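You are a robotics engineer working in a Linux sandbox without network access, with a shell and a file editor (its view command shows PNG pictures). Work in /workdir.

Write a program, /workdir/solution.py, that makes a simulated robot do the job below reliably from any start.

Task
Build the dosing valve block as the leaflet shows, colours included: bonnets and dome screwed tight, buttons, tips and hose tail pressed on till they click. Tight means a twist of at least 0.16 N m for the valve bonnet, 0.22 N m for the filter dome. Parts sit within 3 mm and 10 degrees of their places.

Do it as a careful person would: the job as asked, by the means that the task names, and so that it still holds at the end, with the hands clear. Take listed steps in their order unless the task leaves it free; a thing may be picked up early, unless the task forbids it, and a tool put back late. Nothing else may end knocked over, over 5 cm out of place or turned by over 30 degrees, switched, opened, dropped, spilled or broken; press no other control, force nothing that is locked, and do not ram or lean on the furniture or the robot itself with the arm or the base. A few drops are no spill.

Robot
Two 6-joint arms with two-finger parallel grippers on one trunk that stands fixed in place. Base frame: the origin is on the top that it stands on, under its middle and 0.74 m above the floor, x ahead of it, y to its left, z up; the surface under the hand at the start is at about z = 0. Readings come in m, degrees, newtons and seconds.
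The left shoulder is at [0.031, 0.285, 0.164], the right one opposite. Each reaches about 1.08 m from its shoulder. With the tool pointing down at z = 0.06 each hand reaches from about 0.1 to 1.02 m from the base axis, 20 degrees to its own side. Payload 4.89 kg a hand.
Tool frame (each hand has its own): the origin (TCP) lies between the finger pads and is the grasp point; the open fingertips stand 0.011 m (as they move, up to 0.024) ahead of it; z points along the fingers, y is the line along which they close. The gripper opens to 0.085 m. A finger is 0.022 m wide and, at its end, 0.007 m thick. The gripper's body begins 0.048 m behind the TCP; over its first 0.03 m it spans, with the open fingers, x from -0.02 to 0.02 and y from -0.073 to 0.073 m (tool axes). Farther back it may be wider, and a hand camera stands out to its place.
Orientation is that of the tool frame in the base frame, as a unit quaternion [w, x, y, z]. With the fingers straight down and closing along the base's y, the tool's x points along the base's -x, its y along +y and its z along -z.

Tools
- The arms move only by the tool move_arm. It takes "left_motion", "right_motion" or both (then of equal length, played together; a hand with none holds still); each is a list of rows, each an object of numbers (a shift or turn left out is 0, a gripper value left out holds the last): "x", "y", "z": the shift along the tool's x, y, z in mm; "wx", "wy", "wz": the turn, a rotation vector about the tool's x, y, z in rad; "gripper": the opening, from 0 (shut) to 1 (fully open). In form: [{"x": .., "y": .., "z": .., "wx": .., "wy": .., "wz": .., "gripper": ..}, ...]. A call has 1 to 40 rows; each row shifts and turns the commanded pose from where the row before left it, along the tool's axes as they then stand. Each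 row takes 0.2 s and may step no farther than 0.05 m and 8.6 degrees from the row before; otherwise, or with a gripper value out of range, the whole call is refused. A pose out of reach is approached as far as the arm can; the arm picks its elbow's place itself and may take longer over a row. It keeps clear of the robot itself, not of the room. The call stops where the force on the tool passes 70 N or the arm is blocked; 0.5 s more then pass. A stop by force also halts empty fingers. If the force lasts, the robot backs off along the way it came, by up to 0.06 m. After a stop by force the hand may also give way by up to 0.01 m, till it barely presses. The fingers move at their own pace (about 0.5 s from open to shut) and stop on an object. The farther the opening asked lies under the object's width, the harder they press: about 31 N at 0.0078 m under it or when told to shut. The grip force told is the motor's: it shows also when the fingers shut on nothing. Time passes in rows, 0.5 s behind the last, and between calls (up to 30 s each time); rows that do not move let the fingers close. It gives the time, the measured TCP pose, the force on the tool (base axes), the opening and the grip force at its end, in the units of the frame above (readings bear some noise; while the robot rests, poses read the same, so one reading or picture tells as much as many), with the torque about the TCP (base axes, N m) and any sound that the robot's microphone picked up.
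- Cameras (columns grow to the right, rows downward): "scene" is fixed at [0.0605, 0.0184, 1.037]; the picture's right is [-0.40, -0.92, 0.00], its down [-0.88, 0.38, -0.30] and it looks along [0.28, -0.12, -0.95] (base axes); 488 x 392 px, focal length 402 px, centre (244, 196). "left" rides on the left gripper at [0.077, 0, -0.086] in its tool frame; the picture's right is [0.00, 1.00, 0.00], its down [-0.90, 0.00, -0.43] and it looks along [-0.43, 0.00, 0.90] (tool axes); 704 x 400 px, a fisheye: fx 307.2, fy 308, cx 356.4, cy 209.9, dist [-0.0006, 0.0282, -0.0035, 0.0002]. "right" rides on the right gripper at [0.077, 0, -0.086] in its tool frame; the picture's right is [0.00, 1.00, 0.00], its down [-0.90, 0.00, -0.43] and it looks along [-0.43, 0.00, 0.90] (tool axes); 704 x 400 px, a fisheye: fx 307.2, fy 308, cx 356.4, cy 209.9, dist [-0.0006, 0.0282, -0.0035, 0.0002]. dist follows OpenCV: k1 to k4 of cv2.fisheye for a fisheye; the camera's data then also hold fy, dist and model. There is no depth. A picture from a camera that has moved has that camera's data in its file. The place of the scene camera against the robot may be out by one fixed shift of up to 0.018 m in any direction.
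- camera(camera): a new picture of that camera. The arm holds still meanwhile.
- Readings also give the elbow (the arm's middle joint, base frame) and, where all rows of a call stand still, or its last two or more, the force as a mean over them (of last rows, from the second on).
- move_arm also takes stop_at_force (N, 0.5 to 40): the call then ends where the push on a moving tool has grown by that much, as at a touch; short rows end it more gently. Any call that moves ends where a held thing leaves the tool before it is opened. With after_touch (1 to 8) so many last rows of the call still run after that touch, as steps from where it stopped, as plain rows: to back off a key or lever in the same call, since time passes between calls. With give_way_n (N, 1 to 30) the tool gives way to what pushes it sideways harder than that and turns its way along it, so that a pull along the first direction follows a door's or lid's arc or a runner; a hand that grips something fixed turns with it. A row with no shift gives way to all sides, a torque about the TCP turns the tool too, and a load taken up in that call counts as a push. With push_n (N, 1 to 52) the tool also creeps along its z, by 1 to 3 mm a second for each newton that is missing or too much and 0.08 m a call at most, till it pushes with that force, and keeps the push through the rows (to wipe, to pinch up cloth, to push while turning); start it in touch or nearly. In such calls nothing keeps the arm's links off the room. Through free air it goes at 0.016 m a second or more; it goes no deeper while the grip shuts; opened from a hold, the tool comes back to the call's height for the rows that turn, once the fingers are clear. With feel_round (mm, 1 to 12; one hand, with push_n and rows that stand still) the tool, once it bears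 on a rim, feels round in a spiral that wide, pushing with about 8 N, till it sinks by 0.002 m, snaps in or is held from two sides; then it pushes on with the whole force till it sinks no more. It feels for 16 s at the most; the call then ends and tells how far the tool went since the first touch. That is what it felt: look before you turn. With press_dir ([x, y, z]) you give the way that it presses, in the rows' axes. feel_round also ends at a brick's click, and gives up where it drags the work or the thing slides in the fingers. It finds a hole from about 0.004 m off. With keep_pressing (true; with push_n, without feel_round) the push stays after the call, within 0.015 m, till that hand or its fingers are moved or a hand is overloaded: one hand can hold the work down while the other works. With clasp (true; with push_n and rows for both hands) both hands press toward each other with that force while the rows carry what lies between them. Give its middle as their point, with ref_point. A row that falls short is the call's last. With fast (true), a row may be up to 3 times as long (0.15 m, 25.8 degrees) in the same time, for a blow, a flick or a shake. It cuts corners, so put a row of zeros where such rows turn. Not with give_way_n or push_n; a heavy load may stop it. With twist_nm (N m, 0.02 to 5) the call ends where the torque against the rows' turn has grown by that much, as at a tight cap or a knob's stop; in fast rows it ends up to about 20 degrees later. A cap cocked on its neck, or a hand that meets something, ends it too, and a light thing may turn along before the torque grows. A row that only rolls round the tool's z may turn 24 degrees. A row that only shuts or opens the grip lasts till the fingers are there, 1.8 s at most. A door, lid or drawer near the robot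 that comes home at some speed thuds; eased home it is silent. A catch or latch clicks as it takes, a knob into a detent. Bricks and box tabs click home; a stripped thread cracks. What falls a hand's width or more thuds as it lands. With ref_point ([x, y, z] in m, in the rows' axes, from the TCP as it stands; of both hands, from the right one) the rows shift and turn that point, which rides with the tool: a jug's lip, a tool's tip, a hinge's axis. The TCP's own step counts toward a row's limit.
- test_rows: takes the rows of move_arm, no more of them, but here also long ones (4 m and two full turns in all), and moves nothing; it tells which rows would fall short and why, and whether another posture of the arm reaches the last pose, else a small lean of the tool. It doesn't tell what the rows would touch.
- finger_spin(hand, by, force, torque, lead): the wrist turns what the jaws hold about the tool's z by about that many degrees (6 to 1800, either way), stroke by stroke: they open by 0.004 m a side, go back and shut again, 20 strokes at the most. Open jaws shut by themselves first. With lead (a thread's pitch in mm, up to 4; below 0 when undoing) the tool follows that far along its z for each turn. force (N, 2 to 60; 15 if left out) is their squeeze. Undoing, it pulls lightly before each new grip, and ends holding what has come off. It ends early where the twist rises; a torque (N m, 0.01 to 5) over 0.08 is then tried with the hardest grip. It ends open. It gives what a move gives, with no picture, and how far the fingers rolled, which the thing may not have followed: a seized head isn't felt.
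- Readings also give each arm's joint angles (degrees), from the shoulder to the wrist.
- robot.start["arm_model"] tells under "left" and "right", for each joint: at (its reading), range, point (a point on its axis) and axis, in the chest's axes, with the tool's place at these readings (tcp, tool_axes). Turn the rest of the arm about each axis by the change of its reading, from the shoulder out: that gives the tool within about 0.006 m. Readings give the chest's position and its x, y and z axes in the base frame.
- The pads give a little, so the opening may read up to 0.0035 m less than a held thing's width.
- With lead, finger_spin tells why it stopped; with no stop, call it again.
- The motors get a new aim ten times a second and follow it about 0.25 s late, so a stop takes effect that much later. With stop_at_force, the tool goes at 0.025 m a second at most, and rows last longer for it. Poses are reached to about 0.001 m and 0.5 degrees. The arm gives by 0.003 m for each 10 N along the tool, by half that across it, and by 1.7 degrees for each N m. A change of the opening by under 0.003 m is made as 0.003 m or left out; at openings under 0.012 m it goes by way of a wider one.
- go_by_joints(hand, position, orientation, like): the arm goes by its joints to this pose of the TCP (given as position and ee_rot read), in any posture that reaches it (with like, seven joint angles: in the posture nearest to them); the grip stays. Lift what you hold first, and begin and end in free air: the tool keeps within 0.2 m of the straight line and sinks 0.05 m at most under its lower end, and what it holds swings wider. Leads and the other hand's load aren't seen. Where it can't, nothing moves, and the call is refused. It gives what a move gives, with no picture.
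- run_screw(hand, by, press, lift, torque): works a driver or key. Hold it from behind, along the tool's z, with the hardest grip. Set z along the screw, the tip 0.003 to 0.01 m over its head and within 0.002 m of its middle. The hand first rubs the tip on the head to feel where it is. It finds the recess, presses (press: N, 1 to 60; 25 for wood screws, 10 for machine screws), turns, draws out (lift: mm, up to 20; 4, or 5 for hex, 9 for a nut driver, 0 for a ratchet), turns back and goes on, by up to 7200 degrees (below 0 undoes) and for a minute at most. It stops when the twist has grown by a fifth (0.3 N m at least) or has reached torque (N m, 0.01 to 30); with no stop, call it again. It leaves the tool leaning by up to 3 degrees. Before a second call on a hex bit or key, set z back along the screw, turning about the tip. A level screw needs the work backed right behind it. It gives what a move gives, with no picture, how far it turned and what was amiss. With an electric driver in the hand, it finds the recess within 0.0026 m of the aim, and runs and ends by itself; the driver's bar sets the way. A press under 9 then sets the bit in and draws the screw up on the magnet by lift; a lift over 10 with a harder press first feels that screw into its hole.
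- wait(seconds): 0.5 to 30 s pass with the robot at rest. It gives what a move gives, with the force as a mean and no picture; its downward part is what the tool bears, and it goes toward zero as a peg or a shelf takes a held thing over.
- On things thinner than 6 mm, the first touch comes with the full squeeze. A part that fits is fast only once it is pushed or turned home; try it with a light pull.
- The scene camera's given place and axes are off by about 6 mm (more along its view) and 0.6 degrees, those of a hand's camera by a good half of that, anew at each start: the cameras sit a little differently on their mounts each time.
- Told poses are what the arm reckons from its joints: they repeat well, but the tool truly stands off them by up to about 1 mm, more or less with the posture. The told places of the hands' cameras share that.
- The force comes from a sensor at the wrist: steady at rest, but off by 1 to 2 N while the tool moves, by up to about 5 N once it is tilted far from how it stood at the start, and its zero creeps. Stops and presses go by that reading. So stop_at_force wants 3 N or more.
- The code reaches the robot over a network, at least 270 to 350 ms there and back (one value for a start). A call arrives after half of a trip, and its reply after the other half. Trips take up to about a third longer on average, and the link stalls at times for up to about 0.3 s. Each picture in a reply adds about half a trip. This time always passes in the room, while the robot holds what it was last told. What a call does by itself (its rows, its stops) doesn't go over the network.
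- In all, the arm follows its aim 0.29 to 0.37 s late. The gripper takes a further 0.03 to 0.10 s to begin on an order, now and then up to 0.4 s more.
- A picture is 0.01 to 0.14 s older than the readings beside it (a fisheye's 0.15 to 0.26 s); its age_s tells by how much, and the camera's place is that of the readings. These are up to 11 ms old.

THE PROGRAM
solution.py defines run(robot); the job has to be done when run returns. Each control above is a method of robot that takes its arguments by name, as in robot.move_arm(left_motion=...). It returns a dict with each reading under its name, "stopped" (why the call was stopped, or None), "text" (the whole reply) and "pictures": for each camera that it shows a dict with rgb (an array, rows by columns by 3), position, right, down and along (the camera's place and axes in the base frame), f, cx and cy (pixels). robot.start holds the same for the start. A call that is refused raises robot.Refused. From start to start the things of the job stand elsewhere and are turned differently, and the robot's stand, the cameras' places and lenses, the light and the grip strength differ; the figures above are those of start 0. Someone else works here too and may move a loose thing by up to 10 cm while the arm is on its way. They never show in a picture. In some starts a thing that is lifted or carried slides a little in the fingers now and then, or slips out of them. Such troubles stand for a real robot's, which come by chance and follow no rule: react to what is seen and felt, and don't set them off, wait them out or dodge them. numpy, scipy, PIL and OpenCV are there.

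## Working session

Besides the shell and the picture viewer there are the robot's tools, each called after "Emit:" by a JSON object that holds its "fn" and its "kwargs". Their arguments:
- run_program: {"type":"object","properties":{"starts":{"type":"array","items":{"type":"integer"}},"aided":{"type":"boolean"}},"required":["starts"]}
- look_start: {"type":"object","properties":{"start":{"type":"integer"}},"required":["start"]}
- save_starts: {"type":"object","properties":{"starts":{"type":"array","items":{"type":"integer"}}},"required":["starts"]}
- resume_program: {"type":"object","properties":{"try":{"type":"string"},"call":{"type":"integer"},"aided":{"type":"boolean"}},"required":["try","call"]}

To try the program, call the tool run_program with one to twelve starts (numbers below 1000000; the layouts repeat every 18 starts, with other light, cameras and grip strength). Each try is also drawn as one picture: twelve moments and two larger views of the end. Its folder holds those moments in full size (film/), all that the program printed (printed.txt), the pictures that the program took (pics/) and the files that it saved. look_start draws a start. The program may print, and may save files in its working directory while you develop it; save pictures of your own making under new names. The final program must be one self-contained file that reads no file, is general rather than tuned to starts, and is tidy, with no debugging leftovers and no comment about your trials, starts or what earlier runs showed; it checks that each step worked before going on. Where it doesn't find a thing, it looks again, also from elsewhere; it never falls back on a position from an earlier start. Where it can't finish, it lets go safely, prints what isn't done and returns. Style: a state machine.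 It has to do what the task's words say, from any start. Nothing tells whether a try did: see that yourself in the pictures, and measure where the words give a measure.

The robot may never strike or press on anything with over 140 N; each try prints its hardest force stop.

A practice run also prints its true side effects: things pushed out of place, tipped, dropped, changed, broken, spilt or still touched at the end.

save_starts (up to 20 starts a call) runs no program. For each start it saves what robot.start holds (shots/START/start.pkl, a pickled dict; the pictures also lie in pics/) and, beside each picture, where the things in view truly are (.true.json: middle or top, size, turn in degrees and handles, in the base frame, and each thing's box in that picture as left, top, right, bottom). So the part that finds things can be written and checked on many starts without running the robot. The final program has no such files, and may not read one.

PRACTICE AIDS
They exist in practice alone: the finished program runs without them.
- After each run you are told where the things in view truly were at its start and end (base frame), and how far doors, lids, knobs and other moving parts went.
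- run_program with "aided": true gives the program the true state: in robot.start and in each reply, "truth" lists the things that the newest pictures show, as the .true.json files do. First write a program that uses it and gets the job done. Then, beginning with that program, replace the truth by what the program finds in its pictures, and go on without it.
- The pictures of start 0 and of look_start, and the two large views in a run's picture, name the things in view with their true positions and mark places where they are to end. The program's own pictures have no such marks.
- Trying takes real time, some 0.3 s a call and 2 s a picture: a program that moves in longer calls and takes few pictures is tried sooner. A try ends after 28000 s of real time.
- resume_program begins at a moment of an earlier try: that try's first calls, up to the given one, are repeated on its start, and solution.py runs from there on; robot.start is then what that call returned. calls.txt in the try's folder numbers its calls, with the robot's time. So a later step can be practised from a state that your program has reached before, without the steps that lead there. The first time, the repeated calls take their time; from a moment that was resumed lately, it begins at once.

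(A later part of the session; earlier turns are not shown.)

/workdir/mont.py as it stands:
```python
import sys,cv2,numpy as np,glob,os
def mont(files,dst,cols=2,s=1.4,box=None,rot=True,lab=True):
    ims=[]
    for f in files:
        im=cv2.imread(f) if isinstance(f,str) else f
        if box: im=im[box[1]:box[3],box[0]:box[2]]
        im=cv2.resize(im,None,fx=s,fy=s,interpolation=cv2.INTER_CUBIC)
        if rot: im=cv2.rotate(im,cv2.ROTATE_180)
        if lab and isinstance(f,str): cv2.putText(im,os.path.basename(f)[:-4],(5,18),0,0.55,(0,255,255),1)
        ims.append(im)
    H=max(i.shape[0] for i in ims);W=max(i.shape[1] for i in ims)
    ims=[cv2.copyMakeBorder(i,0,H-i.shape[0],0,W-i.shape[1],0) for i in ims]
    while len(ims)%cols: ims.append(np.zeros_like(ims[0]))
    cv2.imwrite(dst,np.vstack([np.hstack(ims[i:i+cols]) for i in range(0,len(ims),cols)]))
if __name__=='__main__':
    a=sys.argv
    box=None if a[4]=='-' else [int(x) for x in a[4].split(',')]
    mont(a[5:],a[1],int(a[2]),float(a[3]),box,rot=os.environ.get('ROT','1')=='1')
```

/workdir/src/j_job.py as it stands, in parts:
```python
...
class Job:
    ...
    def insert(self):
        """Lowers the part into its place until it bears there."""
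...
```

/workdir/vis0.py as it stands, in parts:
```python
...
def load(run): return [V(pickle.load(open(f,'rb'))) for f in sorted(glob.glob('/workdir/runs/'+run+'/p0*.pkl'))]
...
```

Emit:
{"fn": "run_program", "kwargs": {"starts": [2,3,5,6,7,8,9,10,11,12,13,14], "aided": true}}

```text
start 2: the program ran to its end; ended at 1373 s after 551 calls; force stops 0; side effects: none; picture: runs/009_start2/film.png
truly, at the start (base frame, m): valve seat middle [0.305, 0.115, 0.016], turned -90.0 degrees; blue valve stem middle [0.46, 0.17, 0.045], turned -134.0 degrees; valve spring middle [0.538, 0.14, 0.01], turned -32.0 degrees; white nozzle middle [0.392, 0.171, 0.027], turned 62.0 degrees; valve seat middle [0.288, -0.099, 0.016], turned 6.0 degrees; red valve stem middle [0.465, -0.305, 0.045], turned -90.0 degrees; valve spring middle [0.465, -0.375, 0.019], turned -90.0 degrees; black nozzle middle [0.385, -0.305, 0.027], turned -90.0 degrees; inlet filter middle [0.134, -0.162, 0.021], turned 63.0 degrees; bowl gasket middle [0.255, -0.165, 0.019], turned -90.0 degrees; valve bonnet middle [0.598, 0.165, 0.02], turned 146.0 degrees; blue valve button middle [0.275, 0.205, 0.017], turned -90.0 degrees; yellow metering tip middle [0.255, 0.045, 0.026], turned -90.0 degrees; valve bonnet middle [0.365, -0.395, 0.035], turned -90.0 degrees; red valve button middle [0.275, -0.395, 0.017], turned -90.0 degrees; purple metering tip middle [0.334, -0.341, 0.016], turned 3.0 degrees
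truly, at the end (base frame, m): blue valve stem middle [0.424, -0.095, 0.079], turned -134.0 degrees; white nozzle middle [0.373, -0.094, 0.044], turned 67.0 degrees; black nozzle middle [0.372, -0.185, 0.044], turned -90.0 degrees; inlet filter middle [0.424, -0.005, 0.074], turned 63.0 degrees; bowl gasket middle [0.424, -0.004, 0.045], turned -15.0 degrees; valve bonnet middle [0.424, -0.185, 0.071], turned 163.0 degrees; blue valve button middle [0.424, -0.095, 0.114], turned -90.0 degrees; yellow metering tip middle [0.373, -0.094, 0.066], turned -90.0 degrees; valve bonnet middle [0.424, -0.095, 0.071], turned -83.0 degrees; red valve button middle [0.425, -0.185, 0.114], turned -100.0 degrees; purple metering tip middle [0.373, -0.185, 0.066], turned 68.0 degrees; filter dome middle [0.424, -0.005, 0.076], turned -98.0 degrees; hose tail middle [0.372, -0.005, 0.054], turned -133.0 degrees; orange team shirt middle [0.404, -0.657, 0.05], its own corners (two of the hem, then the upper outer ends) [[0.486, -0.678, 0.002], [0.452, -0.662, 0.001], [0.502, -0.565, 0.011], [0.47, -0.613, 0.001]], the middle of its top edge [0.387, -0.672, 0.1], 12% lying open; table football ball middle [0.385, 0.355, 0.022], turned 90.0 degrees
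done 18 t1373 cpu61 15:lost 15:search 17:approach 17:inspect 17:search

start 3: the program ran to its end; ended at 1475 s after 641 calls; force stops 0; side effects: none; picture: runs/009_start3/film.png
truly, at the start (base frame, m): valve seat middle [0.305, 0.115, 0.016], turned -90.0 degrees; blue valve stem middle [0.493, -0.114, 0.045], turned -111.0 degrees; valve spring middle [0.429, 0.11, 0.019], turned -20.0 degrees; white nozzle middle [0.385, 0.115, 0.027], turned -90.0 degrees; valve seat middle [0.207, -0.18, 0.016], turned -14.0 degrees; red valve stem middle [0.465, -0.305, 0.045], turned -90.0 degrees; valve spring middle [0.465, -0.375, 0.019], turned -90.0 degrees; black nozzle middle [0.385, -0.305, 0.027], turned -90.0 degrees; inlet filter middle [0.219, -0.273, 0.03], turned 98.0 degrees; bowl gasket middle [0.255, -0.165, 0.019], turned -90.0 degrees; valve bonnet middle [0.398, 0.166, 0.029], turned -66.0 degrees; blue valve button middle [0.275, 0.205, 0.017], turned -90.0 degrees; yellow metering tip middle [0.255, 0.045, 0.026], turned -90.0 degrees; valve bonnet middle [0.365, -0.395, 0.035], turned -90.0 degrees; red valve button middle [0.275, -0.395, 0.017], turned -90.0 degrees; purple metering tip middle [0.206, -0.124, 0.016], turned 177.0 degrees
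truly, at the end (base frame, m): blue valve stem middle [0.425, -0.095, 0.079], turned -111.0 degrees; white nozzle middle [0.373, -0.095, 0.044], turned -90.0 degrees; black nozzle middle [0.373, -0.185, 0.044], turned -90.0 degrees; inlet filter middle [0.425, -0.005, 0.074], turned 128.0 degrees; bowl gasket middle [0.424, -0.004, 0.045], turned -17.0 degrees; valve bonnet middle [0.424, -0.185, 0.071], turned -103.0 degrees; blue valve button middle [0.425, -0.095, 0.114], turned -90.0 degrees; yellow metering tip middle [0.373, -0.095, 0.066], turned -90.0 degrees; valve bonnet middle [0.424, -0.095, 0.071], turned -82.0 degrees; red valve button middle [0.424, -0.185, 0.114], turned -138.0 degrees; purple metering tip middle [0.373, -0.185, 0.066], turned 139.0 degrees; filter dome middle [0.424, -0.005, 0.076], turned -99.0 degrees; hose tail middle [0.372, -0.005, 0.054], turned -90.0 degrees; orange team shirt middle [0.404, -0.657, 0.05], its own corners (two of the hem, then the upper outer ends) [[0.486, -0.678, 0.002], [0.452, -0.662, 0.001], [0.502, -0.565, 0.011], [0.47, -0.613, 0.001]], the middle of its top edge [0.387, -0.672, 0.1], 12% lying open; table football ball middle [0.385, 0.355, 0.022], turned 90.0 degrees
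done 18 t1475 cpu76 3:approach 3:approach 3:pick 3:pick 3:pick 3:pick 3:pick 3:pick 7:approach 12:approach 12:inspect 12:search 17:check 17:check

start 5: the program ran to its end; ended at 383 s after 202 calls; force stops 0; side effects: none; picture: runs/009_start5/film.png
truly, at the start (base frame, m): valve seat middle [0.305, 0.115, 0.016], turned -90.0 degrees; blue valve stem middle [0.491, -0.075, 0.045], turned 40.0 degrees; valve spring middle [0.497, 0.083, 0.019], turned -153.0 degrees; white nozzle middle [0.419, 0.206, 0.027], turned 165.0 degrees; valve seat middle [0.196, -0.22, 0.016], turned 63.0 degrees; red valve stem middle [0.465, -0.305, 0.045], turned -90.0 degrees; valve spring middle [0.465, -0.375, 0.019], turned -90.0 degrees; black nozzle middle [0.385, -0.305, 0.027], turned -90.0 degrees; inlet filter middle [0.321, -0.235, 0.03], turned -167.0 degrees; bowl gasket middle [0.255, -0.165, 0.019], turned -90.0 degrees; valve bonnet middle [0.553, 0.174, 0.02], turned -123.0 degrees; blue valve button middle [0.275, 0.205, 0.017], turned -90.0 degrees; yellow metering tip middle [0.255, 0.045, 0.026], turned -90.0 degrees; valve bonnet middle [0.365, -0.395, 0.035], turned -90.0 degrees; red valve button middle [0.275, -0.395, 0.017], turned -90.0 degrees; purple metering tip middle [0.179, -0.138, 0.007], turned 138.0 degrees
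truly, at the end (base frame, m): valve seat middle [0.305, 0.115, 0.016], turned -90.0 degrees; blue valve stem middle [0.491, -0.075, 0.045], turned 40.0 degrees; valve spring middle [0.497, 0.083, 0.019], turned -153.0 degrees; white nozzle middle [0.419, 0.206, 0.027], turned 165.0 degrees; valve seat middle [0.196, -0.22, 0.016], turned 63.0 degrees; red valve stem middle [0.465, -0.305, 0.045], turned -90.0 degrees; valve spring middle [0.465, -0.375, 0.019], turned -90.0 degrees; black nozzle middle [0.385, -0.305, 0.027], turned -90.0 degrees; inlet filter middle [0.321, -0.235, 0.03], turned -167.0 degrees; bowl gasket middle [0.426, -0.006, 0.058], turned -8.0 degrees; valve bonnet middle [0.553, 0.174, 0.02], turned -123.0 degrees; blue valve button middle [0.275, 0.205, 0.017], turned -90.0 degrees; yellow metering tip middle [0.255, 0.045, 0.026], turned -90.0 degrees; valve bonnet middle [0.365, -0.395, 0.035], turned -90.0 degrees; red valve button middle [0.275, -0.395, 0.017], turned -90.0 degrees; purple metering tip middle [0.179, -0.138, 0.007], turned 138.0 degrees
Not done: gasket (left), seat (middle), seat (right), filter (left), blue stem (middle), red stem (right), spring (middle), spring (right), dome (left), bonnet (middle), bonnet (right), blue button (middle), red button (right), white nozzle (middle), black nozzle (right), hose tail (left), yellow tip (middle), purple tip (right)
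done 0 t383 cpu98 0:check 0:check 0:search 0:search 0:search 0:search 0:search

start 6: the program ran to its end; ended at 390 s after 202 calls; force stops 0; side effects: none; picture: runs/009_start6/film.png
truly, at the start (base frame, m): valve seat middle [0.305, 0.115, 0.016], turned -90.0 degrees; blue valve stem middle [0.425, 0.205, 0.045], turned -175.0 degrees; valve spring middle [0.355, 0.148, 0.019], turned 92.0 degrees; white nozzle middle [0.487, 0.145, 0.027], turned -90.0 degrees; valve seat middle [0.188, -0.317, 0.012], turned -170.0 degrees; red valve stem middle [0.465, -0.305, 0.045], turned -90.0 degrees; valve spring middle [0.465, -0.375, 0.019], turned -90.0 degrees; black nozzle middle [0.385, -0.305, 0.027], turned -90.0 degrees; inlet filter middle [0.319, -0.264, 0.03], turned -73.0 degrees; bowl gasket middle [0.255, -0.165, 0.019], turned -90.0 degrees; valve bonnet middle [0.442, 0.097, 0.029], turned -51.0 degrees; blue valve button middle [0.275, 0.205, 0.017], turned -90.0 degrees; yellow metering tip middle [0.255, 0.045, 0.026], turned -90.0 degrees; valve bonnet middle [0.365, -0.395, 0.035], turned -90.0 degrees; red valve button middle [0.275, -0.395, 0.017], turned -90.0 degrees; purple metering tip middle [0.169, -0.264, 0.007], turned 21.0 degrees
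truly, at the end (base frame, m): valve seat middle [0.305, 0.115, 0.016], turned -90.0 degrees; blue valve stem middle [0.425, 0.205, 0.045], turned -175.0 degrees; valve spring middle [0.355, 0.148, 0.019], turned 92.0 degrees; white nozzle middle [0.487, 0.145, 0.027], turned -90.0 degrees; valve seat middle [0.188, -0.317, 0.012], turned -170.0 degrees; red valve stem middle [0.465, -0.305, 0.045], turned -90.0 degrees; valve spring middle [0.465, -0.375, 0.019], turned -90.0 degrees; black nozzle middle [0.385, -0.305, 0.027], turned -90.0 degrees; inlet filter middle [0.319, -0.264, 0.03], turned -73.0 degrees; bowl gasket middle [0.425, -0.007, 0.059], turned -164.0 degrees; valve bonnet middle [0.422, 0.085, 0.029], turned -149.0 degrees; blue valve button middle [0.275, 0.205, 0.017], turned -90.0 degrees; yellow metering tip middle [0.255, 0.045, 0.026], turned -90.0 degrees; valve bonnet middle [0.365, -0.395, 0.035], turned -90.0 degrees; red valve button middle [0.275, -0.395, 0.017], turned -90.0 degrees; purple metering tip middle [0.169, -0.264, 0.007], turned 21.0 degrees
Not done: gasket (left), seat (middle), seat (right), filter (left), blue stem (middle), red stem (right), spring (middle), spring (right), dome (left), bonnet (middle), bonnet (right), blue button (middle), red button (right), white nozzle (middle), black nozzle (right), hose tail (left), yellow tip (middle), purple tip (right)
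done 0 t390 cpu87 0:check 0:check 0:search 0:search 0:search 0:search 0:search

start 7: the program ran to its end; ended at 399 s after 202 calls; force stops 0; side effects: none; picture: runs/009_start7/film.png
truly, at the start (base frame, m): blue valve stem middle [0.444, -0.094, 0.045], turned -158.0 degrees; valve spring middle [0.427, 0.132, 0.019], turned -105.0 degrees; white nozzle middle [0.311, 0.147, 0.027], turned 21.0 degrees; valve seat middle [0.276, -0.277, 0.016], turned -179.0 degrees; red valve stem middle [0.415, -0.305, 0.045], turned -90.0 degrees; valve spring middle [0.415, -0.375, 0.019], turned -90.0 degrees; black nozzle middle [0.335, -0.305, 0.027], turned -90.0 degrees; inlet filter middle [0.151, -0.163, 0.03], turned 172.0 degrees; bowl gasket middle [0.205, -0.165, 0.019], turned -90.0 degrees; valve bonnet middle [0.498, 0.149, 0.019], turned -64.0 degrees; blue valve button middle [0.225, 0.205, 0.017], turned -90.0 degrees; valve bonnet middle [0.315, -0.395, 0.035], turned -90.0 degrees; filter dome middle [0.385, 0.255, 0.037], turned -90.0 degrees; leaflet middle [0.573, -0.088, 0.133], turned -89.0 degrees; table football ball middle [0.335, 0.355, 0.022], turned 90.0 degrees
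truly, at the end (base frame, m): valve seat middle [0.255, 0.115, 0.016], turned -90.0 degrees; blue valve stem middle [0.444, -0.094, 0.045], turned -158.0 degrees; valve spring middle [0.427, 0.132, 0.019], turned -105.0 degrees; white nozzle middle [0.311, 0.147, 0.027], turned 21.0 degrees; valve seat middle [0.276, -0.277, 0.016], turned -179.0 degrees; red valve stem middle [0.415, -0.305, 0.045], turned -90.0 degrees; valve spring middle [0.415, -0.375, 0.019], turned -90.0 degrees; black nozzle middle [0.335, -0.305, 0.027], turned -90.0 degrees; inlet filter middle [0.151, -0.163, 0.03], turned 172.0 degrees; bowl gasket middle [0.375, -0.007, 0.058], turned -14.0 degrees; valve bonnet middle [0.498, 0.149, 0.019], turned -64.0 degrees; blue valve button middle [0.225, 0.205, 0.017], turned -90.0 degrees; valve bonnet middle [0.315, -0.395, 0.035], turned -90.0 degrees; red valve button middle [0.225, -0.395, 0.017], turned -90.0 degrees; filter dome middle [0.385, 0.255, 0.037], turned -90.0 degrees; hose tail middle [0.205, -0.035, 0.032], turned -90.0 degrees
Not done: gasket (left), seat (middle), seat (right), filter (left), blue stem (middle), red stem (right), spring (middle), spring (right), dome (left), bonnet (middle), bonnet (right), blue button (middle), red button (right), white nozzle (middle), black nozzle (right), hose tail (left), yellow tip (middle), purple tip (right)
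done 0 t399 cpu98 0:check 0:check 0:search 0:search 0:search 0:search 0:search

start 8: the program ran to its end; ended at 407 s after 203 calls; force stops 0; side effects: none; picture: runs/009_start8/film.png
truly, at the start (base frame, m): valve seat middle [0.255, 0.215, 0.016], turned -90.0 degrees; blue valve stem middle [0.361, 0.198, 0.045], turned 32.0 degrees; valve spring middle [0.316, 0.262, 0.019], turned -109.0 degrees; white nozzle middle [0.32, 0.188, 0.027], turned -16.0 degrees; valve seat middle [0.266, 0.009, 0.016], turned -17.0 degrees; red valve stem middle [0.415, -0.205, 0.045], turned -90.0 degrees; valve spring middle [0.415, -0.275, 0.019], turned -90.0 degrees; black nozzle middle [0.335, -0.205, 0.027], turned -90.0 degrees; inlet filter middle [0.266, -0.09, 0.03], turned 26.0 degrees; bowl gasket middle [0.205, -0.065, 0.019], turned -90.0 degrees; valve bonnet middle [0.456, 0.244, 0.028], turned -63.0 degrees; blue valve button middle [0.225, 0.305, 0.017], turned -90.0 degrees; yellow metering tip middle [0.205, 0.145, 0.026], turned -90.0 degrees; valve bonnet middle [0.315, -0.295, 0.035], turned -90.0 degrees; red valve button middle [0.225, -0.295, 0.017], turned -90.0 degrees; purple metering tip middle [0.128, -0.037, 0.007], turned -13.0 degrees
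truly, at the end (base frame, m): valve seat middle [0.255, 0.215, 0.016], turned -90.0 degrees; blue valve stem middle [0.361, 0.198, 0.045], turned 32.0 degrees; valve spring middle [0.316, 0.262, 0.019], turned -109.0 degrees; white nozzle middle [0.32, 0.188, 0.027], turned -16.0 degrees; valve seat middle [0.266, 0.009, 0.016], turned -17.0 degrees; red valve stem middle [0.415, -0.205, 0.045], turned -90.0 degrees; valve spring middle [0.415, -0.275, 0.019], turned -90.0 degrees; black nozzle middle [0.335, -0.205, 0.027], turned -90.0 degrees; inlet filter middle [0.266, -0.09, 0.03], turned 26.0 degrees; bowl gasket middle [0.378, 0.102, 0.059], turned -22.0 degrees; valve bonnet middle [0.456, 0.244, 0.028], turned -63.0 degrees; blue valve button middle [0.225, 0.305, 0.017], turned -90.0 degrees; yellow metering tip middle [0.205, 0.145, 0.026], turned -90.0 degrees; valve bonnet middle [0.315, -0.295, 0.035], turned -90.0 degrees; red valve button middle [0.225, -0.295, 0.017], turned -90.0 degrees; purple metering tip middle [0.128, -0.037, 0.007], turned -13.0 degrees
Not done: gasket (left), seat (middle), seat (right), filter (left), blue stem (middle), red stem (right), spring (middle), spring (right), dome (left), bonnet (middle), bonnet (right), blue button (middle), red button (right), white nozzle (middle), black nozzle (right), hose tail (left), yellow tip (middle), purple tip (right)
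done 0 t407 cpu80 0:check 0:check 0:search 0:search 0:search 0:search 0:search

start 9: the program ran to its end; ended at 1347 s after 512 calls; force stops 0; side effects: none; picture: runs/009_start9/film.png
truly, at the start (base frame, m): valve seat middle [0.305, 0.115, 0.016], turned -90.0 degrees; blue valve stem middle [0.497, -0.194, 0.045], turned -14.0 degrees; valve spring middle [0.422, 0.093, 0.019], turned 51.0 degrees; white nozzle middle [0.547, 0.18, 0.011], turned -72.0 degrees; valve seat middle [0.213, -0.098, 0.016], turned -53.0 degrees; red valve stem middle [0.465, -0.305, 0.045], turned -90.0 degrees; valve spring middle [0.465, -0.375, 0.019], turned -90.0 degrees; black nozzle middle [0.385, -0.305, 0.027], turned -90.0 degrees; inlet filter middle [0.243, -0.3, 0.03], turned -85.0 degrees; bowl gasket middle [0.255, -0.165, 0.019], turned -90.0 degrees; valve bonnet middle [0.406, 0.156, 0.029], turned -69.0 degrees; blue valve button middle [0.275, 0.205, 0.017], turned -90.0 degrees; yellow metering tip middle [0.255, 0.045, 0.026], turned -90.0 degrees; valve bonnet middle [0.365, -0.395, 0.035], turned -90.0 degrees; red valve button middle [0.275, -0.395, 0.017], turned -90.0 degrees; purple metering tip middle [0.161, -0.209, 0.007], turned -137.0 degrees
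truly, at the end (base frame, m): blue valve stem middle [0.424, -0.095, 0.079], turned -14.0 degrees; white nozzle middle [0.373, -0.095, 0.044], turned -69.0 degrees; black nozzle middle [0.372, -0.185, 0.044], turned -93.0 degrees; inlet filter middle [0.425, -0.005, 0.074], turned -115.0 degrees; bowl gasket middle [0.424, -0.005, 0.045], turned -15.0 degrees; valve bonnet middle [0.424, -0.185, 0.071], turned -4.0 degrees; blue valve button middle [0.424, -0.095, 0.114], turned -90.0 degrees; yellow metering tip middle [0.373, -0.095, 0.066], turned -90.0 degrees; valve bonnet middle [0.424, -0.095, 0.071], turned -83.0 degrees; red valve button middle [0.424, -0.185, 0.114], turned -90.0 degrees; purple metering tip middle [0.372, -0.185, 0.066], turned 153.0 degrees; filter dome middle [0.424, -0.005, 0.076], turned -98.0 degrees; hose tail middle [0.372, -0.005, 0.054], turned -88.0 degrees; orange team shirt middle [0.404, -0.657, 0.05], its own corners (two of the hem, then the upper outer ends) [[0.486, -0.678, 0.002], [0.452, -0.662, 0.001], [0.502, -0.565, 0.011], [0.47, -0.613, 0.001]], the middle of its top edge [0.387, -0.672, 0.1], 12% lying open; table football ball middle [0.385, 0.355, 0.022], turned 90.0 degrees
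done 18 t1347 cpu64 3:approach

start 10: the program ran to its end; ended at 545 s after 163 calls; force stops 0; side effects: none; picture: runs/009_start10/film.png
truly, at the start (base frame, m): valve seat middle [0.305, 0.215, 0.016], turned -90.0 degrees; blue valve stem middle [0.492, 0.086, 0.045], turned -128.0 degrees; valve spring middle [0.372, 0.196, 0.019], turned -159.0 degrees; white nozzle middle [0.555, 0.3, 0.018], turned 137.0 degrees; valve seat middle [0.124, -0.217, 0.007], turned -159.0 degrees; red valve stem middle [0.465, -0.205, 0.045], turned -90.0 degrees; valve spring middle [0.465, -0.275, 0.019], turned -90.0 degrees; black nozzle middle [0.385, -0.205, 0.027], turned -90.0 degrees; inlet filter middle [0.245, -0.239, 0.03], turned 87.0 degrees; bowl gasket middle [0.255, -0.065, 0.019], turned -90.0 degrees; valve bonnet middle [0.402, 0.276, 0.029], turned -124.0 degrees; blue valve button middle [0.275, 0.305, 0.017], turned -90.0 degrees; yellow metering tip middle [0.255, 0.145, 0.026], turned -90.0 degrees; valve bonnet middle [0.365, -0.295, 0.035], turned -90.0 degrees; red valve button middle [0.275, -0.295, 0.017], turned -90.0 degrees; purple metering tip middle [0.232, -0.172, 0.016], turned 110.0 degrees
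truly, at the end (base frame, m): valve seat middle [0.305, 0.215, 0.016], turned -90.0 degrees; blue valve stem middle [0.492, 0.086, 0.045], turned -128.0 degrees; valve spring middle [0.372, 0.196, 0.019], turned -159.0 degrees; white nozzle middle [0.555, 0.3, 0.018], turned 137.0 degrees; valve seat middle [0.124, -0.217, 0.007], turned -159.0 degrees; red valve stem middle [0.465, -0.205, 0.045], turned -90.0 degrees; valve spring middle [0.465, -0.275, 0.019], turned -90.0 degrees; black nozzle middle [0.385, -0.205, 0.027], turned -90.0 degrees; inlet filter middle [0.245, -0.239, 0.03], turned 87.0 degrees; bowl gasket middle [0.425, 0.095, 0.055], turned -165.0 degrees; valve bonnet middle [0.421, 0.26, 0.029], turned -39.0 degrees; blue valve button middle [0.275, 0.305, 0.017], turned -90.0 degrees; valve bonnet middle [0.365, -0.295, 0.035], turned -90.0 degrees; red valve button middle [0.275, -0.295, 0.017], turned -90.0 degrees; purple metering tip middle [0.233, -0.172, 0.016], turned 21.0 degrees; filter dome middle [0.435, 0.355, 0.037], turned -90.0 degrees
Not done: gasket (left), seat (middle), seat (right), filter (left), blue stem (middle), red stem (right), spring (middle), spring (right), dome (left), bonnet (middle), bonnet (right), blue button (middle), red button (right), white nozzle (middle), black nozzle (right), hose tail (left), yellow tip (middle), purple tip (right)
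done 0 t544 cpu446 0:check 0:check 0:plan 0:shove 0:plan 0:shove 0:plan 0:shove 0:plan 0:shove 0:plan 0:shove 0:plan 0:shove 0:plan 0:shove 0:plan 0:shove 0:plan 0:shove 0:plan 0:shove 0:plan 0:shove 0:plan

start 11: the program ran to its end; ended at 391 s after 208 calls; force stops 0; side effects: none; picture: runs/009_start11/film.png
truly, at the start (base frame, m): valve seat middle [0.305, 0.115, 0.016], turned -90.0 degrees; blue valve stem middle [0.415, 0.084, 0.045], turned -55.0 degrees; valve spring middle [0.489, 0.135, 0.019], turned 37.0 degrees; white nozzle middle [0.542, 0.199, 0.018], turned -31.0 degrees; valve seat middle [0.276, -0.342, 0.016], turned -36.0 degrees; red valve stem middle [0.465, -0.305, 0.045], turned -90.0 degrees; valve spring middle [0.465, -0.375, 0.019], turned -90.0 degrees; black nozzle middle [0.385, -0.305, 0.027], turned -90.0 degrees; inlet filter middle [0.173, -0.166, 0.01], turned 91.0 degrees; bowl gasket middle [0.255, -0.165, 0.019], turned -90.0 degrees; valve bonnet middle [0.381, 0.147, 0.029], turned 1.0 degrees; blue valve button middle [0.275, 0.205, 0.017], turned -90.0 degrees; yellow metering tip middle [0.255, 0.045, 0.026], turned -90.0 degrees; valve bonnet middle [0.365, -0.395, 0.035], turned -90.0 degrees; red valve button middle [0.275, -0.395, 0.017], turned -90.0 degrees; purple metering tip middle [0.185, -0.22, 0.008], turned 166.0 degrees
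truly, at the end (base frame, m): valve seat middle [0.305, 0.115, 0.016], turned -90.0 degrees; blue valve stem middle [0.415, 0.084, 0.045], turned -56.0 degrees; valve spring middle [0.489, 0.135, 0.019], turned 37.0 degrees; white nozzle middle [0.542, 0.199, 0.018], turned -31.0 degrees; valve seat middle [0.276, -0.342, 0.016], turned -36.0 degrees; red valve stem middle [0.465, -0.305, 0.045], turned -90.0 degrees; valve spring middle [0.465, -0.375, 0.019], turned -90.0 degrees; black nozzle middle [0.385, -0.305, 0.027], turned -90.0 degrees; inlet filter middle [0.173, -0.166, 0.01], turned 91.0 degrees; bowl gasket middle [0.425, -0.006, 0.058], turned -165.0 degrees; valve bonnet middle [0.384, 0.17, 0.029], turned 84.0 degrees; blue valve button middle [0.275, 0.205, 0.017], turned -90.0 degrees; yellow metering tip middle [0.255, 0.045, 0.026], turned -90.0 degrees; valve bonnet middle [0.365, -0.395, 0.035], turned -90.0 degrees; red valve button middle [0.275, -0.395, 0.017], turned -90.0 degrees; purple metering tip middle [0.185, -0.22, 0.008], turned 166.0 degrees
Not done: gasket (left), seat (middle), seat (right), filter (left), blue stem (middle), red stem (right), spring (middle), spring (right), dome (left), bonnet (middle), bonnet (right), blue button (middle), red button (right), white nozzle (middle), black nozzle (right), hose tail (left), yellow tip (middle), purple tip (right)
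done 0 t390 cpu77 0:check 0:check 0:plan 0:shove 0:inspect 0:search 0:search 0:search 0:search 0:search

start 12: the program ran to its end; ended at 890 s after 277 calls; force stops 0; side effects: none; picture: runs/009_start12/film.png
truly, at the start (base frame, m): valve seat middle [0.305, 0.115, 0.016], turned -90.0 degrees; blue valve stem middle [0.534, 0.135, 0.036], turned 159.0 degrees; valve spring middle [0.477, 0.132, 0.019], turned 64.0 degrees; white nozzle middle [0.361, 0.115, 0.027], turned 139.0 degrees; valve seat middle [0.199, -0.315, 0.016], turned 96.0 degrees; red valve stem middle [0.465, -0.305, 0.045], turned -90.0 degrees; valve spring middle [0.465, -0.375, 0.019], turned -90.0 degrees; black nozzle middle [0.385, -0.305, 0.027], turned -90.0 degrees; inlet filter middle [0.33, -0.275, 0.03], turned -58.0 degrees; bowl gasket middle [0.255, -0.165, 0.019], turned -90.0 degrees; valve bonnet middle [0.539, 0.199, 0.02], turned 50.0 degrees; blue valve button middle [0.275, 0.205, 0.017], turned -90.0 degrees; yellow metering tip middle [0.255, 0.045, 0.026], turned -90.0 degrees; valve bonnet middle [0.365, -0.395, 0.035], turned -90.0 degrees; red valve button middle [0.275, -0.395, 0.017], turned -90.0 degrees; purple metering tip middle [0.21, -0.281, 0.016], turned 167.0 degrees
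truly, at the end (base frame, m): valve seat middle [0.305, 0.115, 0.016], turned -90.0 degrees; blue valve stem middle [0.534, 0.135, 0.036], turned 159.0 degrees; valve spring middle [0.477, 0.132, 0.019], turned 63.0 degrees; white nozzle middle [0.361, 0.115, 0.027], turned 139.0 degrees; valve seat middle [0.199, -0.315, 0.016], turned 96.0 degrees; red valve stem middle [0.465, -0.305, 0.045], turned -90.0 degrees; valve spring middle [0.465, -0.375, 0.019], turned -90.0 degrees; black nozzle middle [0.385, -0.305, 0.027], turned -90.0 degrees; inlet filter middle [0.33, -0.275, 0.03], turned -58.0 degrees; bowl gasket middle [0.425, -0.005, 0.058], turned -161.0 degrees; valve bonnet middle [0.539, 0.199, 0.02], turned 50.0 degrees; blue valve button middle [0.275, 0.205, 0.017], turned -90.0 degrees; yellow metering tip middle [0.255, 0.045, 0.026], turned -90.0 degrees; valve bonnet middle [0.365, -0.395, 0.035], turned -90.0 degrees; red valve button middle [0.275, -0.395, 0.017], turned -90.0 degrees; purple metering tip middle [0.21, -0.282, 0.016], turned -104.0 degrees
Not done: gasket (left), seat (middle), seat (right), filter (left), blue stem (middle), red stem (right), spring (middle), spring (right), dome (left), bonnet (middle), bonnet (right), blue button (middle), red button (right), white nozzle (middle), black nozzle (right), hose tail (left), yellow tip (middle), purple tip (right)
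done 0 t890 cpu592 0:check 0:check 0:plan 0:shove 0:plan 0:shove 0:plan 0:shove 0:plan 0:shove 0:plan 0:shove 0:plan 0:shove 0:plan 0:shove 0:plan 0:shove 0:plan 0:shove 0:plan 0:shove 0:plan 0:shove 0:plan

start 13: the program ran to its end; ended at 496 s after 257 calls; force stops 0; side effects: none; picture: runs/009_start13/film.png
truly, at the start (base frame, m): valve seat middle [0.255, 0.115, 0.016], turned -90.0 degrees; blue valve stem middle [0.442, -0.076, 0.045], turned 150.0 degrees; valve spring middle [0.436, 0.197, 0.019], turned 61.0 degrees; white nozzle middle [0.31, 0.092, 0.027], turned 144.0 degrees; valve seat middle [0.278, -0.336, 0.016], turned -155.0 degrees; red valve stem middle [0.415, -0.305, 0.045], turned -90.0 degrees; valve spring middle [0.415, -0.375, 0.019], turned -90.0 degrees; black nozzle middle [0.335, -0.305, 0.027], turned -90.0 degrees; inlet filter middle [0.268, -0.083, 0.03], turned 158.0 degrees; bowl gasket middle [0.205, -0.165, 0.019], turned -90.0 degrees; valve bonnet middle [0.34, 0.178, 0.029], turned 35.0 degrees; blue valve button middle [0.225, 0.205, 0.017], turned -90.0 degrees; yellow metering tip middle [0.205, 0.045, 0.026], turned -90.0 degrees; valve bonnet middle [0.315, -0.395, 0.035], turned -90.0 degrees; red valve button middle [0.225, -0.395, 0.017], turned -90.0 degrees; filter dome middle [0.385, 0.255, 0.037], turned -90.0 degrees
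truly, at the end (base frame, m): valve seat middle [0.255, 0.115, 0.016], turned -90.0 degrees; blue valve stem middle [0.442, -0.076, 0.045], turned 150.0 degrees; valve spring middle [0.436, 0.197, 0.019], turned 61.0 degrees; white nozzle middle [0.31, 0.092, 0.027], turned 144.0 degrees; valve seat middle [0.278, -0.336, 0.016], turned -155.0 degrees; red valve stem middle [0.415, -0.305, 0.045], turned -90.0 degrees; valve spring middle [0.415, -0.375, 0.019], turned -90.0 degrees; black nozzle middle [0.335, -0.305, 0.027], turned -90.0 degrees; inlet filter middle [0.268, -0.083, 0.03], turned 158.0 degrees; bowl gasket middle [0.375, -0.008, 0.058], turned -174.0 degrees; valve bonnet middle [0.355, 0.159, 0.029], turned -53.0 degrees; blue valve button middle [0.225, 0.205, 0.017], turned -90.0 degrees; valve bonnet middle [0.315, -0.395, 0.035], turned -90.0 degrees; red valve button middle [0.225, -0.395, 0.017], turned -90.0 degrees; purple metering tip middle [0.128, -0.317, 0.007], turned -166.0 degrees; filter dome middle [0.385, 0.255, 0.037], turned -90.0 degrees
Not done: gasket (left), seat (middle), seat (right), filter (left), blue stem (middle), red stem (right), spring (middle), spring (right), dome (left), bonnet (middle), bonnet (right), blue button (middle), red button (right), white nozzle (middle), black nozzle (right), hose tail (left), yellow tip (middle), purple tip (right)
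done 0 t496 cpu97 0:approach 0:check 0:check 0:search 0:search 0:search 0:search 0:search

start 14: the program ran to its end; ended at 679 s after 175 calls; force stops 0; side effects: none; picture: runs/009_start14/film.png
truly, at the start (base frame, m): valve seat middle [0.305, 0.115, 0.016], turned -90.0 degrees; blue valve stem middle [0.529, 0.151, 0.036], turned 79.0 degrees; valve spring middle [0.368, 0.126, 0.019], turned -114.0 degrees; white nozzle middle [0.537, 0.193, 0.018], turned -99.0 degrees; valve seat middle [0.25, -0.103, 0.016], turned 55.0 degrees; red valve stem middle [0.465, -0.305, 0.045], turned -90.0 degrees; valve spring middle [0.465, -0.375, 0.019], turned -90.0 degrees; black nozzle middle [0.385, -0.305, 0.027], turned -90.0 degrees; inlet filter middle [0.152, -0.201, 0.021], turned 78.0 degrees; bowl gasket middle [0.255, -0.165, 0.019], turned -90.0 degrees; valve bonnet middle [0.428, 0.106, 0.028], turned -37.0 degrees; blue valve button middle [0.275, 0.205, 0.017], turned -90.0 degrees; yellow metering tip middle [0.255, 0.045, 0.026], turned -90.0 degrees; valve bonnet middle [0.365, -0.395, 0.035], turned -90.0 degrees; red valve button middle [0.275, -0.395, 0.017], turned -90.0 degrees; purple metering tip middle [0.183, -0.267, 0.007], turned -65.0 degrees
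truly, at the end (base frame, m): valve seat middle [0.305, 0.115, 0.016], turned -90.0 degrees; blue valve stem middle [0.529, 0.151, 0.036], turned 79.0 degrees; valve spring middle [0.368, 0.126, 0.019], turned -114.0 degrees; white nozzle middle [0.537, 0.193, 0.018], turned -99.0 degrees; valve seat middle [0.25, -0.103, 0.016], turned 55.0 degrees; red valve stem middle [0.465, -0.305, 0.045], turned -90.0 degrees; valve spring middle [0.465, -0.375, 0.019], turned -90.0 degrees; black nozzle middle [0.385, -0.305, 0.027], turned -90.0 degrees; inlet filter middle [0.152, -0.201, 0.021], turned 78.0 degrees; bowl gasket middle [0.424, -0.005, 0.058], turned -14.0 degrees; valve bonnet middle [0.428, 0.106, 0.028], turned -37.0 degrees; blue valve button middle [0.275, 0.205, 0.017], turned -90.0 degrees; yellow metering tip middle [0.255, 0.045, 0.026], turned -90.0 degrees; valve bonnet middle [0.365, -0.395, 0.035], turned -90.0 degrees; red valve button middle [0.275, -0.395, 0.017], turned -90.0 degrees; purple metering tip middle [0.183, -0.267, 0.007], turned -65.0 degrees
Not done: gasket (left), seat (middle), seat (right), filter (left), blue stem (middle), red stem (right), spring (middle), spring (right), dome (left), bonnet (middle), bonnet (right), blue button (middle), red button (right), white nozzle (middle), black nozzle (right), hose tail (left), yellow tip (middle), purple tip (right)
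done 0 t679 cpu577 0:check 0:check 0:plan 0:shove 0:plan 0:shove 0:plan 0:shove 0:plan 0:shove 0:plan 0:shove 0:plan 0:shove 0:plan 0:shove 0:plan 0:shove 0:plan 0:shove 0:plan 0:shove 0:plan 0:shove 0:plan
```

```bash
cd /workdir; for k in 2 3 9 5 6 8 10 12 14; do echo "-- $k"; awk '/== aim gasket/{on=1} on{print} /in_place/{if(on) exit}' runs/009_start$k/log.txt | grep -v "^==\| pic \|block_now" | cut -c1-150 | sed "s/{'stop_at_force': 4.5}//; s/move_a r//"; done; python - <<'E'
import sys; sys.path.insert(0,'/workdir')
import pickle,cv2,glob
from mont import mont
ims=[]
for k in (2,5,8,10):
  got=set()
  for f in sorted(glob.glob(f'/workdir/runs/009_start{k}/p0[23]*.pkl')):
    rec=pickle.load(open(f,'rb'))
    if rec[3] in('0 aim','0 check') and rec[3] not in got:
        got.add(rec[3]); im=rec[1]['rgb'][110:290,266:446,::-1]; ims.append(cv2.rotate(cv2.resize(im,None,fx=1.8,fy=1.8,interpolation=cv2.INTER_CUBIC),cv2.ROTATE_180))
mont(ims[0::2]+ims[1::2],'/workdir/v/a.png',4,1,rot=False)
E
```

```text
-- 2
    in_hand gasket d[-0.5 -0.  -0.1] turn[ 0.   0.1 -0. ] s1.19 snug 0.43 cpu0.0
#62 235/128s  [425.7  11.2  88.1] F [-0.6 -0.2  0.6] Tz 0.00 g 8.4/6   
#63 239/130s  [424.5  10.8  85.2] F [0.  0.1 1.5] Tz 0.00 g 8.4/7  stopped in row 3 (right hand): TOUCH 
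#64 243/131s  [424.5  10.8  85.2] F [-0.2  0.1  0.7] Tz 0.00 g 17.2/0   
#65 247/133s  [424.8  11.1 134.5] F [ 0.  -0.2 -0.5] Tz 0.00 g 17.2/0   
#67 251/137s  [411.7  -5.3  89. ] F [-0.2 -0.2  0.5] Tz -0.03 g 85.1/0   
    in_place gasket (left) [ 0.   0.5 -0.2] lean 1.9 s1.07 snug 0.63 cpu0.0
-- 3
    in_hand gasket d[-0.4 -0.  -0.1] turn[0.  0.4 0. ] s1.17 snug 0.43 cpu0.0
#62 249/130s  [424.7  11.3  86.5] F [0.5 0.3 0.1] Tz 0.01 g 8.4/8   
#63 252/132s  [424.8  11.4  85.3] F [0.6 0.1 0.9] Tz 0.02 g 8.4/8  stopped in row 3 (right hand): TOUCH 
#64 257/133s  [424.7  11.4  85.2] F [0.7 0.2 0.2] Tz 0.02 g 17.8/0   
#65 259/135s  [424.3  11.3 134.8] F [ 0.6  0.4 -0.3] Tz -0.01 g 17.8/0   
#67 263/139s  [411.   -5.5  89.4] F [ 1.1  1.  -0.1] Tz -0.03 g 84.7/0   
    in_place gasket (left) [0.  0.4 0.5] lean 1.6 s1.18 snug 0.57 cpu0.0
-- 9
    in_hand gasket d[ 0.1 -0.   0.1] turn[ 0.   0.2 -0. ] s1.18 snug 0.50 cpu0.0
#62 264/141s  [425.   10.9  87.5] F [-0.3 -0.3  0.3] Tz 0.01 g 8.3/7   
#63 268/143s  [425.2  11.   85. ] F [ 0.1 -0.7  0.8] Tz 0.02 g 8.3/6  stopped in row 4 (right hand): TOUCH 
#64 273/144s  [425.2  11.   85. ] F [-0.1 -0.4  0.1] Tz 0.02 g 17.2/0   
#65 277/146s  [425.   11.1 134.7] F [ 0.1 -0.3 -0.4] Tz -0.01 g 17.2/0   
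#67 282/150s  [410.9  -5.2  89.7] F [ 2.7 -0.1 -0.4] Tz -0.03 g 85.2/0   
    in_place gasket (left) [0.  0.  0.4] lean 1.8 s1.20 snug 0.62 cpu0.0
-- 5
    in_hand gasket d[-0.7  0.1 -0. ] turn[-0.  -0.1  0. ] s0.71 snug 0.26 cpu0.0
#62 242/132s  [425.5  11.9  87.3] F [-0.5  0.3  0.7] Tz 0.00 g 8.8/8   
#63 246/133s  [425.3  11.8  84.9] F [0.2 0.5 1.4] Tz 0.02 g 8.8/8  stopped in row 3 (right hand): TOUCH 
#64 250/135s  [425.3  11.8  84.9] F [0.  0.2 1. ] Tz 0.02 g 17.3/0   
#65 251/137s  [424.9  11.7 134.7] F [ 0.2 -0.1 -0.2] Tz 0.00 g 17.3/0   
#67 256/140s  [410.3  -5.   89.3] F [ 0.  -0.6  0.4] Tz 0.05 g 85.1/0   
    in_place gasket (left) None cpu0.1
-- 6
    in_hand gasket d[-0.7 -0.  -0.2] turn[ 0.  -0.1 -0. ] s1.14 snug 0.42 cpu0.1
#62 263/138s  [424.9  11.8  86.7] F [-0.2  0.   0. ] Tz 0.02 g 8.3/30   
#63 266/140s  [424.9  11.8  85.6] F [ 0.2 -0.2  0.8] Tz 0.02 g 8.3/30  stopped in row 3 (right hand): TOUCH 
#64 271/141s  [424.9  11.8  85.6] F [ 0.4 -0.6  0. ] Tz 0.03 g 17.2/0   
#65 275/143s  [424.3  11.6 135.9] F [ 0.2 -0.6 -0.3] Tz -0.01 g 17.2/0   
#67 279/147s  [411.  -5.  89.] F [ 1.5 -1.4  0. ] Tz 0.12 g 84.8/0   
    in_place gasket (left) None cpu0.1
-- 8
    in_hand gasket d[-0.  -0.1 -0.1] turn[ 0.1 -0.3  0. ] s1.23 snug 0.49 cpu0.0
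#62 264/140s  [374.7 111.8  88.6] F [-0.1  0.3  1.5] Tz 0.01 g 8.3/24   
#63 269/142s  [374.7 111.9  88.1] F [0.5 0.7 0. ] Tz 0.01 g 8.3/24  stopped in row 3 (right hand): TOUCH 
#64 308/152s  [379.8 119.2  85.4] F [ 0.6 -0.1  6.6] Tz -0.02 g 8.3/23 {'push_n': 9, 'feel_round': 3}  the right tool went since the first tou
#65 316/155s  [379.8 119.3  85.4] F [ 0.  -0.2  0.3] Tz -0.02 g 17.2/0   
#66 320/157s  [378.7 118.2 131.6] F [ 0.4  0.1 -0.2] Tz -0.02 g 17.2/0   
#68 324/161s  [360.9  95.   89.6] F [0.1 1.2 0.2] Tz -0.03 g 84.8/0   
    in_place gasket (left) None cpu0.0
-- 10
    in_hand gasket d[ 0.6 -0.1 -0. ] turn[ 0.  -0.6  0. ] s0.45 snug 0.42 cpu0.0
#62 249/133s  [425.  111.4  87.6] F [-0.8 -0.2  0. ] Tz 0.01 g 8.1/25   
#63 253/134s  [424.8 111.4  85.3] F [-0.5 -0.2  0.3] Tz 0.00 g 8.1/25  stopped in row 4 (right hand): TOUCH 
#64 256/136s  [424.8 111.4  85.3] F [-0.8  0.  -0.3] Tz 0.01 g 17.1/0   
#65 259/138s  [424.8 111.4 135. ] F [-0.9  0.3  0. ] Tz -0.02 g 17.1/0   
#67 263/142s  [411.1  95.4  88.9] F [ 0.  -0.6  0. ] Tz 0.05 g 85.1/0   
    in_place gasket (left) [-0.   0.2  7.3] lean 1.5 s0.90 snug 0.40 cpu0.0
-- 12
    in_hand gasket d[-0.2 -0.  -0.1] turn[ 0.1 -0.4 -0. ] s1.20 snug 0.50 cpu0.1
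#164 566/330s  [425.5  11.8  87.5] F [-1.1 -0.7  0.8] Tz 0.01 g 8.5/23   
#165 569/331s  [425.4  11.6  85.2] F [-0.8 -0.5  0.9] Tz 0.01 g 8.5/22  stopped in row 3 (right hand): TOUCH 
#166 573/333s  [425.4  11.6  85.2] F [-0.6 -0.2  0.3] Tz 0.00 g 17.8/0   
#167 576/335s  [425.2  11.8 134.8] F [-0.2 -1.  -1.1] Tz -0.01 g 17.8/0   
#169 580/339s  [412.   -5.7  89.7] F [-0.5 -1.6  1. ] Tz 0.10 g 85.1/0   
    in_place gasket (left) [-0.   0.1  7.6] lean 0.8 s0.67 snug 0.30 cpu0.1
-- 14
    in_hand gasket d[-0.3 -0.1 -0.1] turn[ 0.  -0.1 -0. ] s1.20 snug 0.50 cpu0.0
#62 253/129s  [424.2  12.7  87.3] F [-0.1 -0.1  0.1] Tz 0.02 g 8.4/8   
#63 256/131s  [423.9  12.5  85.2] F [ 0.2 -0.4  0.6] Tz 0.02 g 8.4/8  stopped in row 3 (right hand): TOUCH 
#64 260/132s  [423.9  12.5  85.2] F [ 0.4 -0.3 -0.1] Tz 0.01 g 18.0/0   
#65 262/135s  [424.2  12.9 135.5] F [-0.3 -0.2 -0.6] Tz 0.00 g 18.0/0   
#67 266/138s  [411.5  -4.7  89.1] F [ 0.9 -0.9  0.2] Tz 0.05 g 85.3/0   
    in_place gasket (left) [0.  0.1 9.8] lean 0.7 s0.64 snug 0.31 cpu0.0
```

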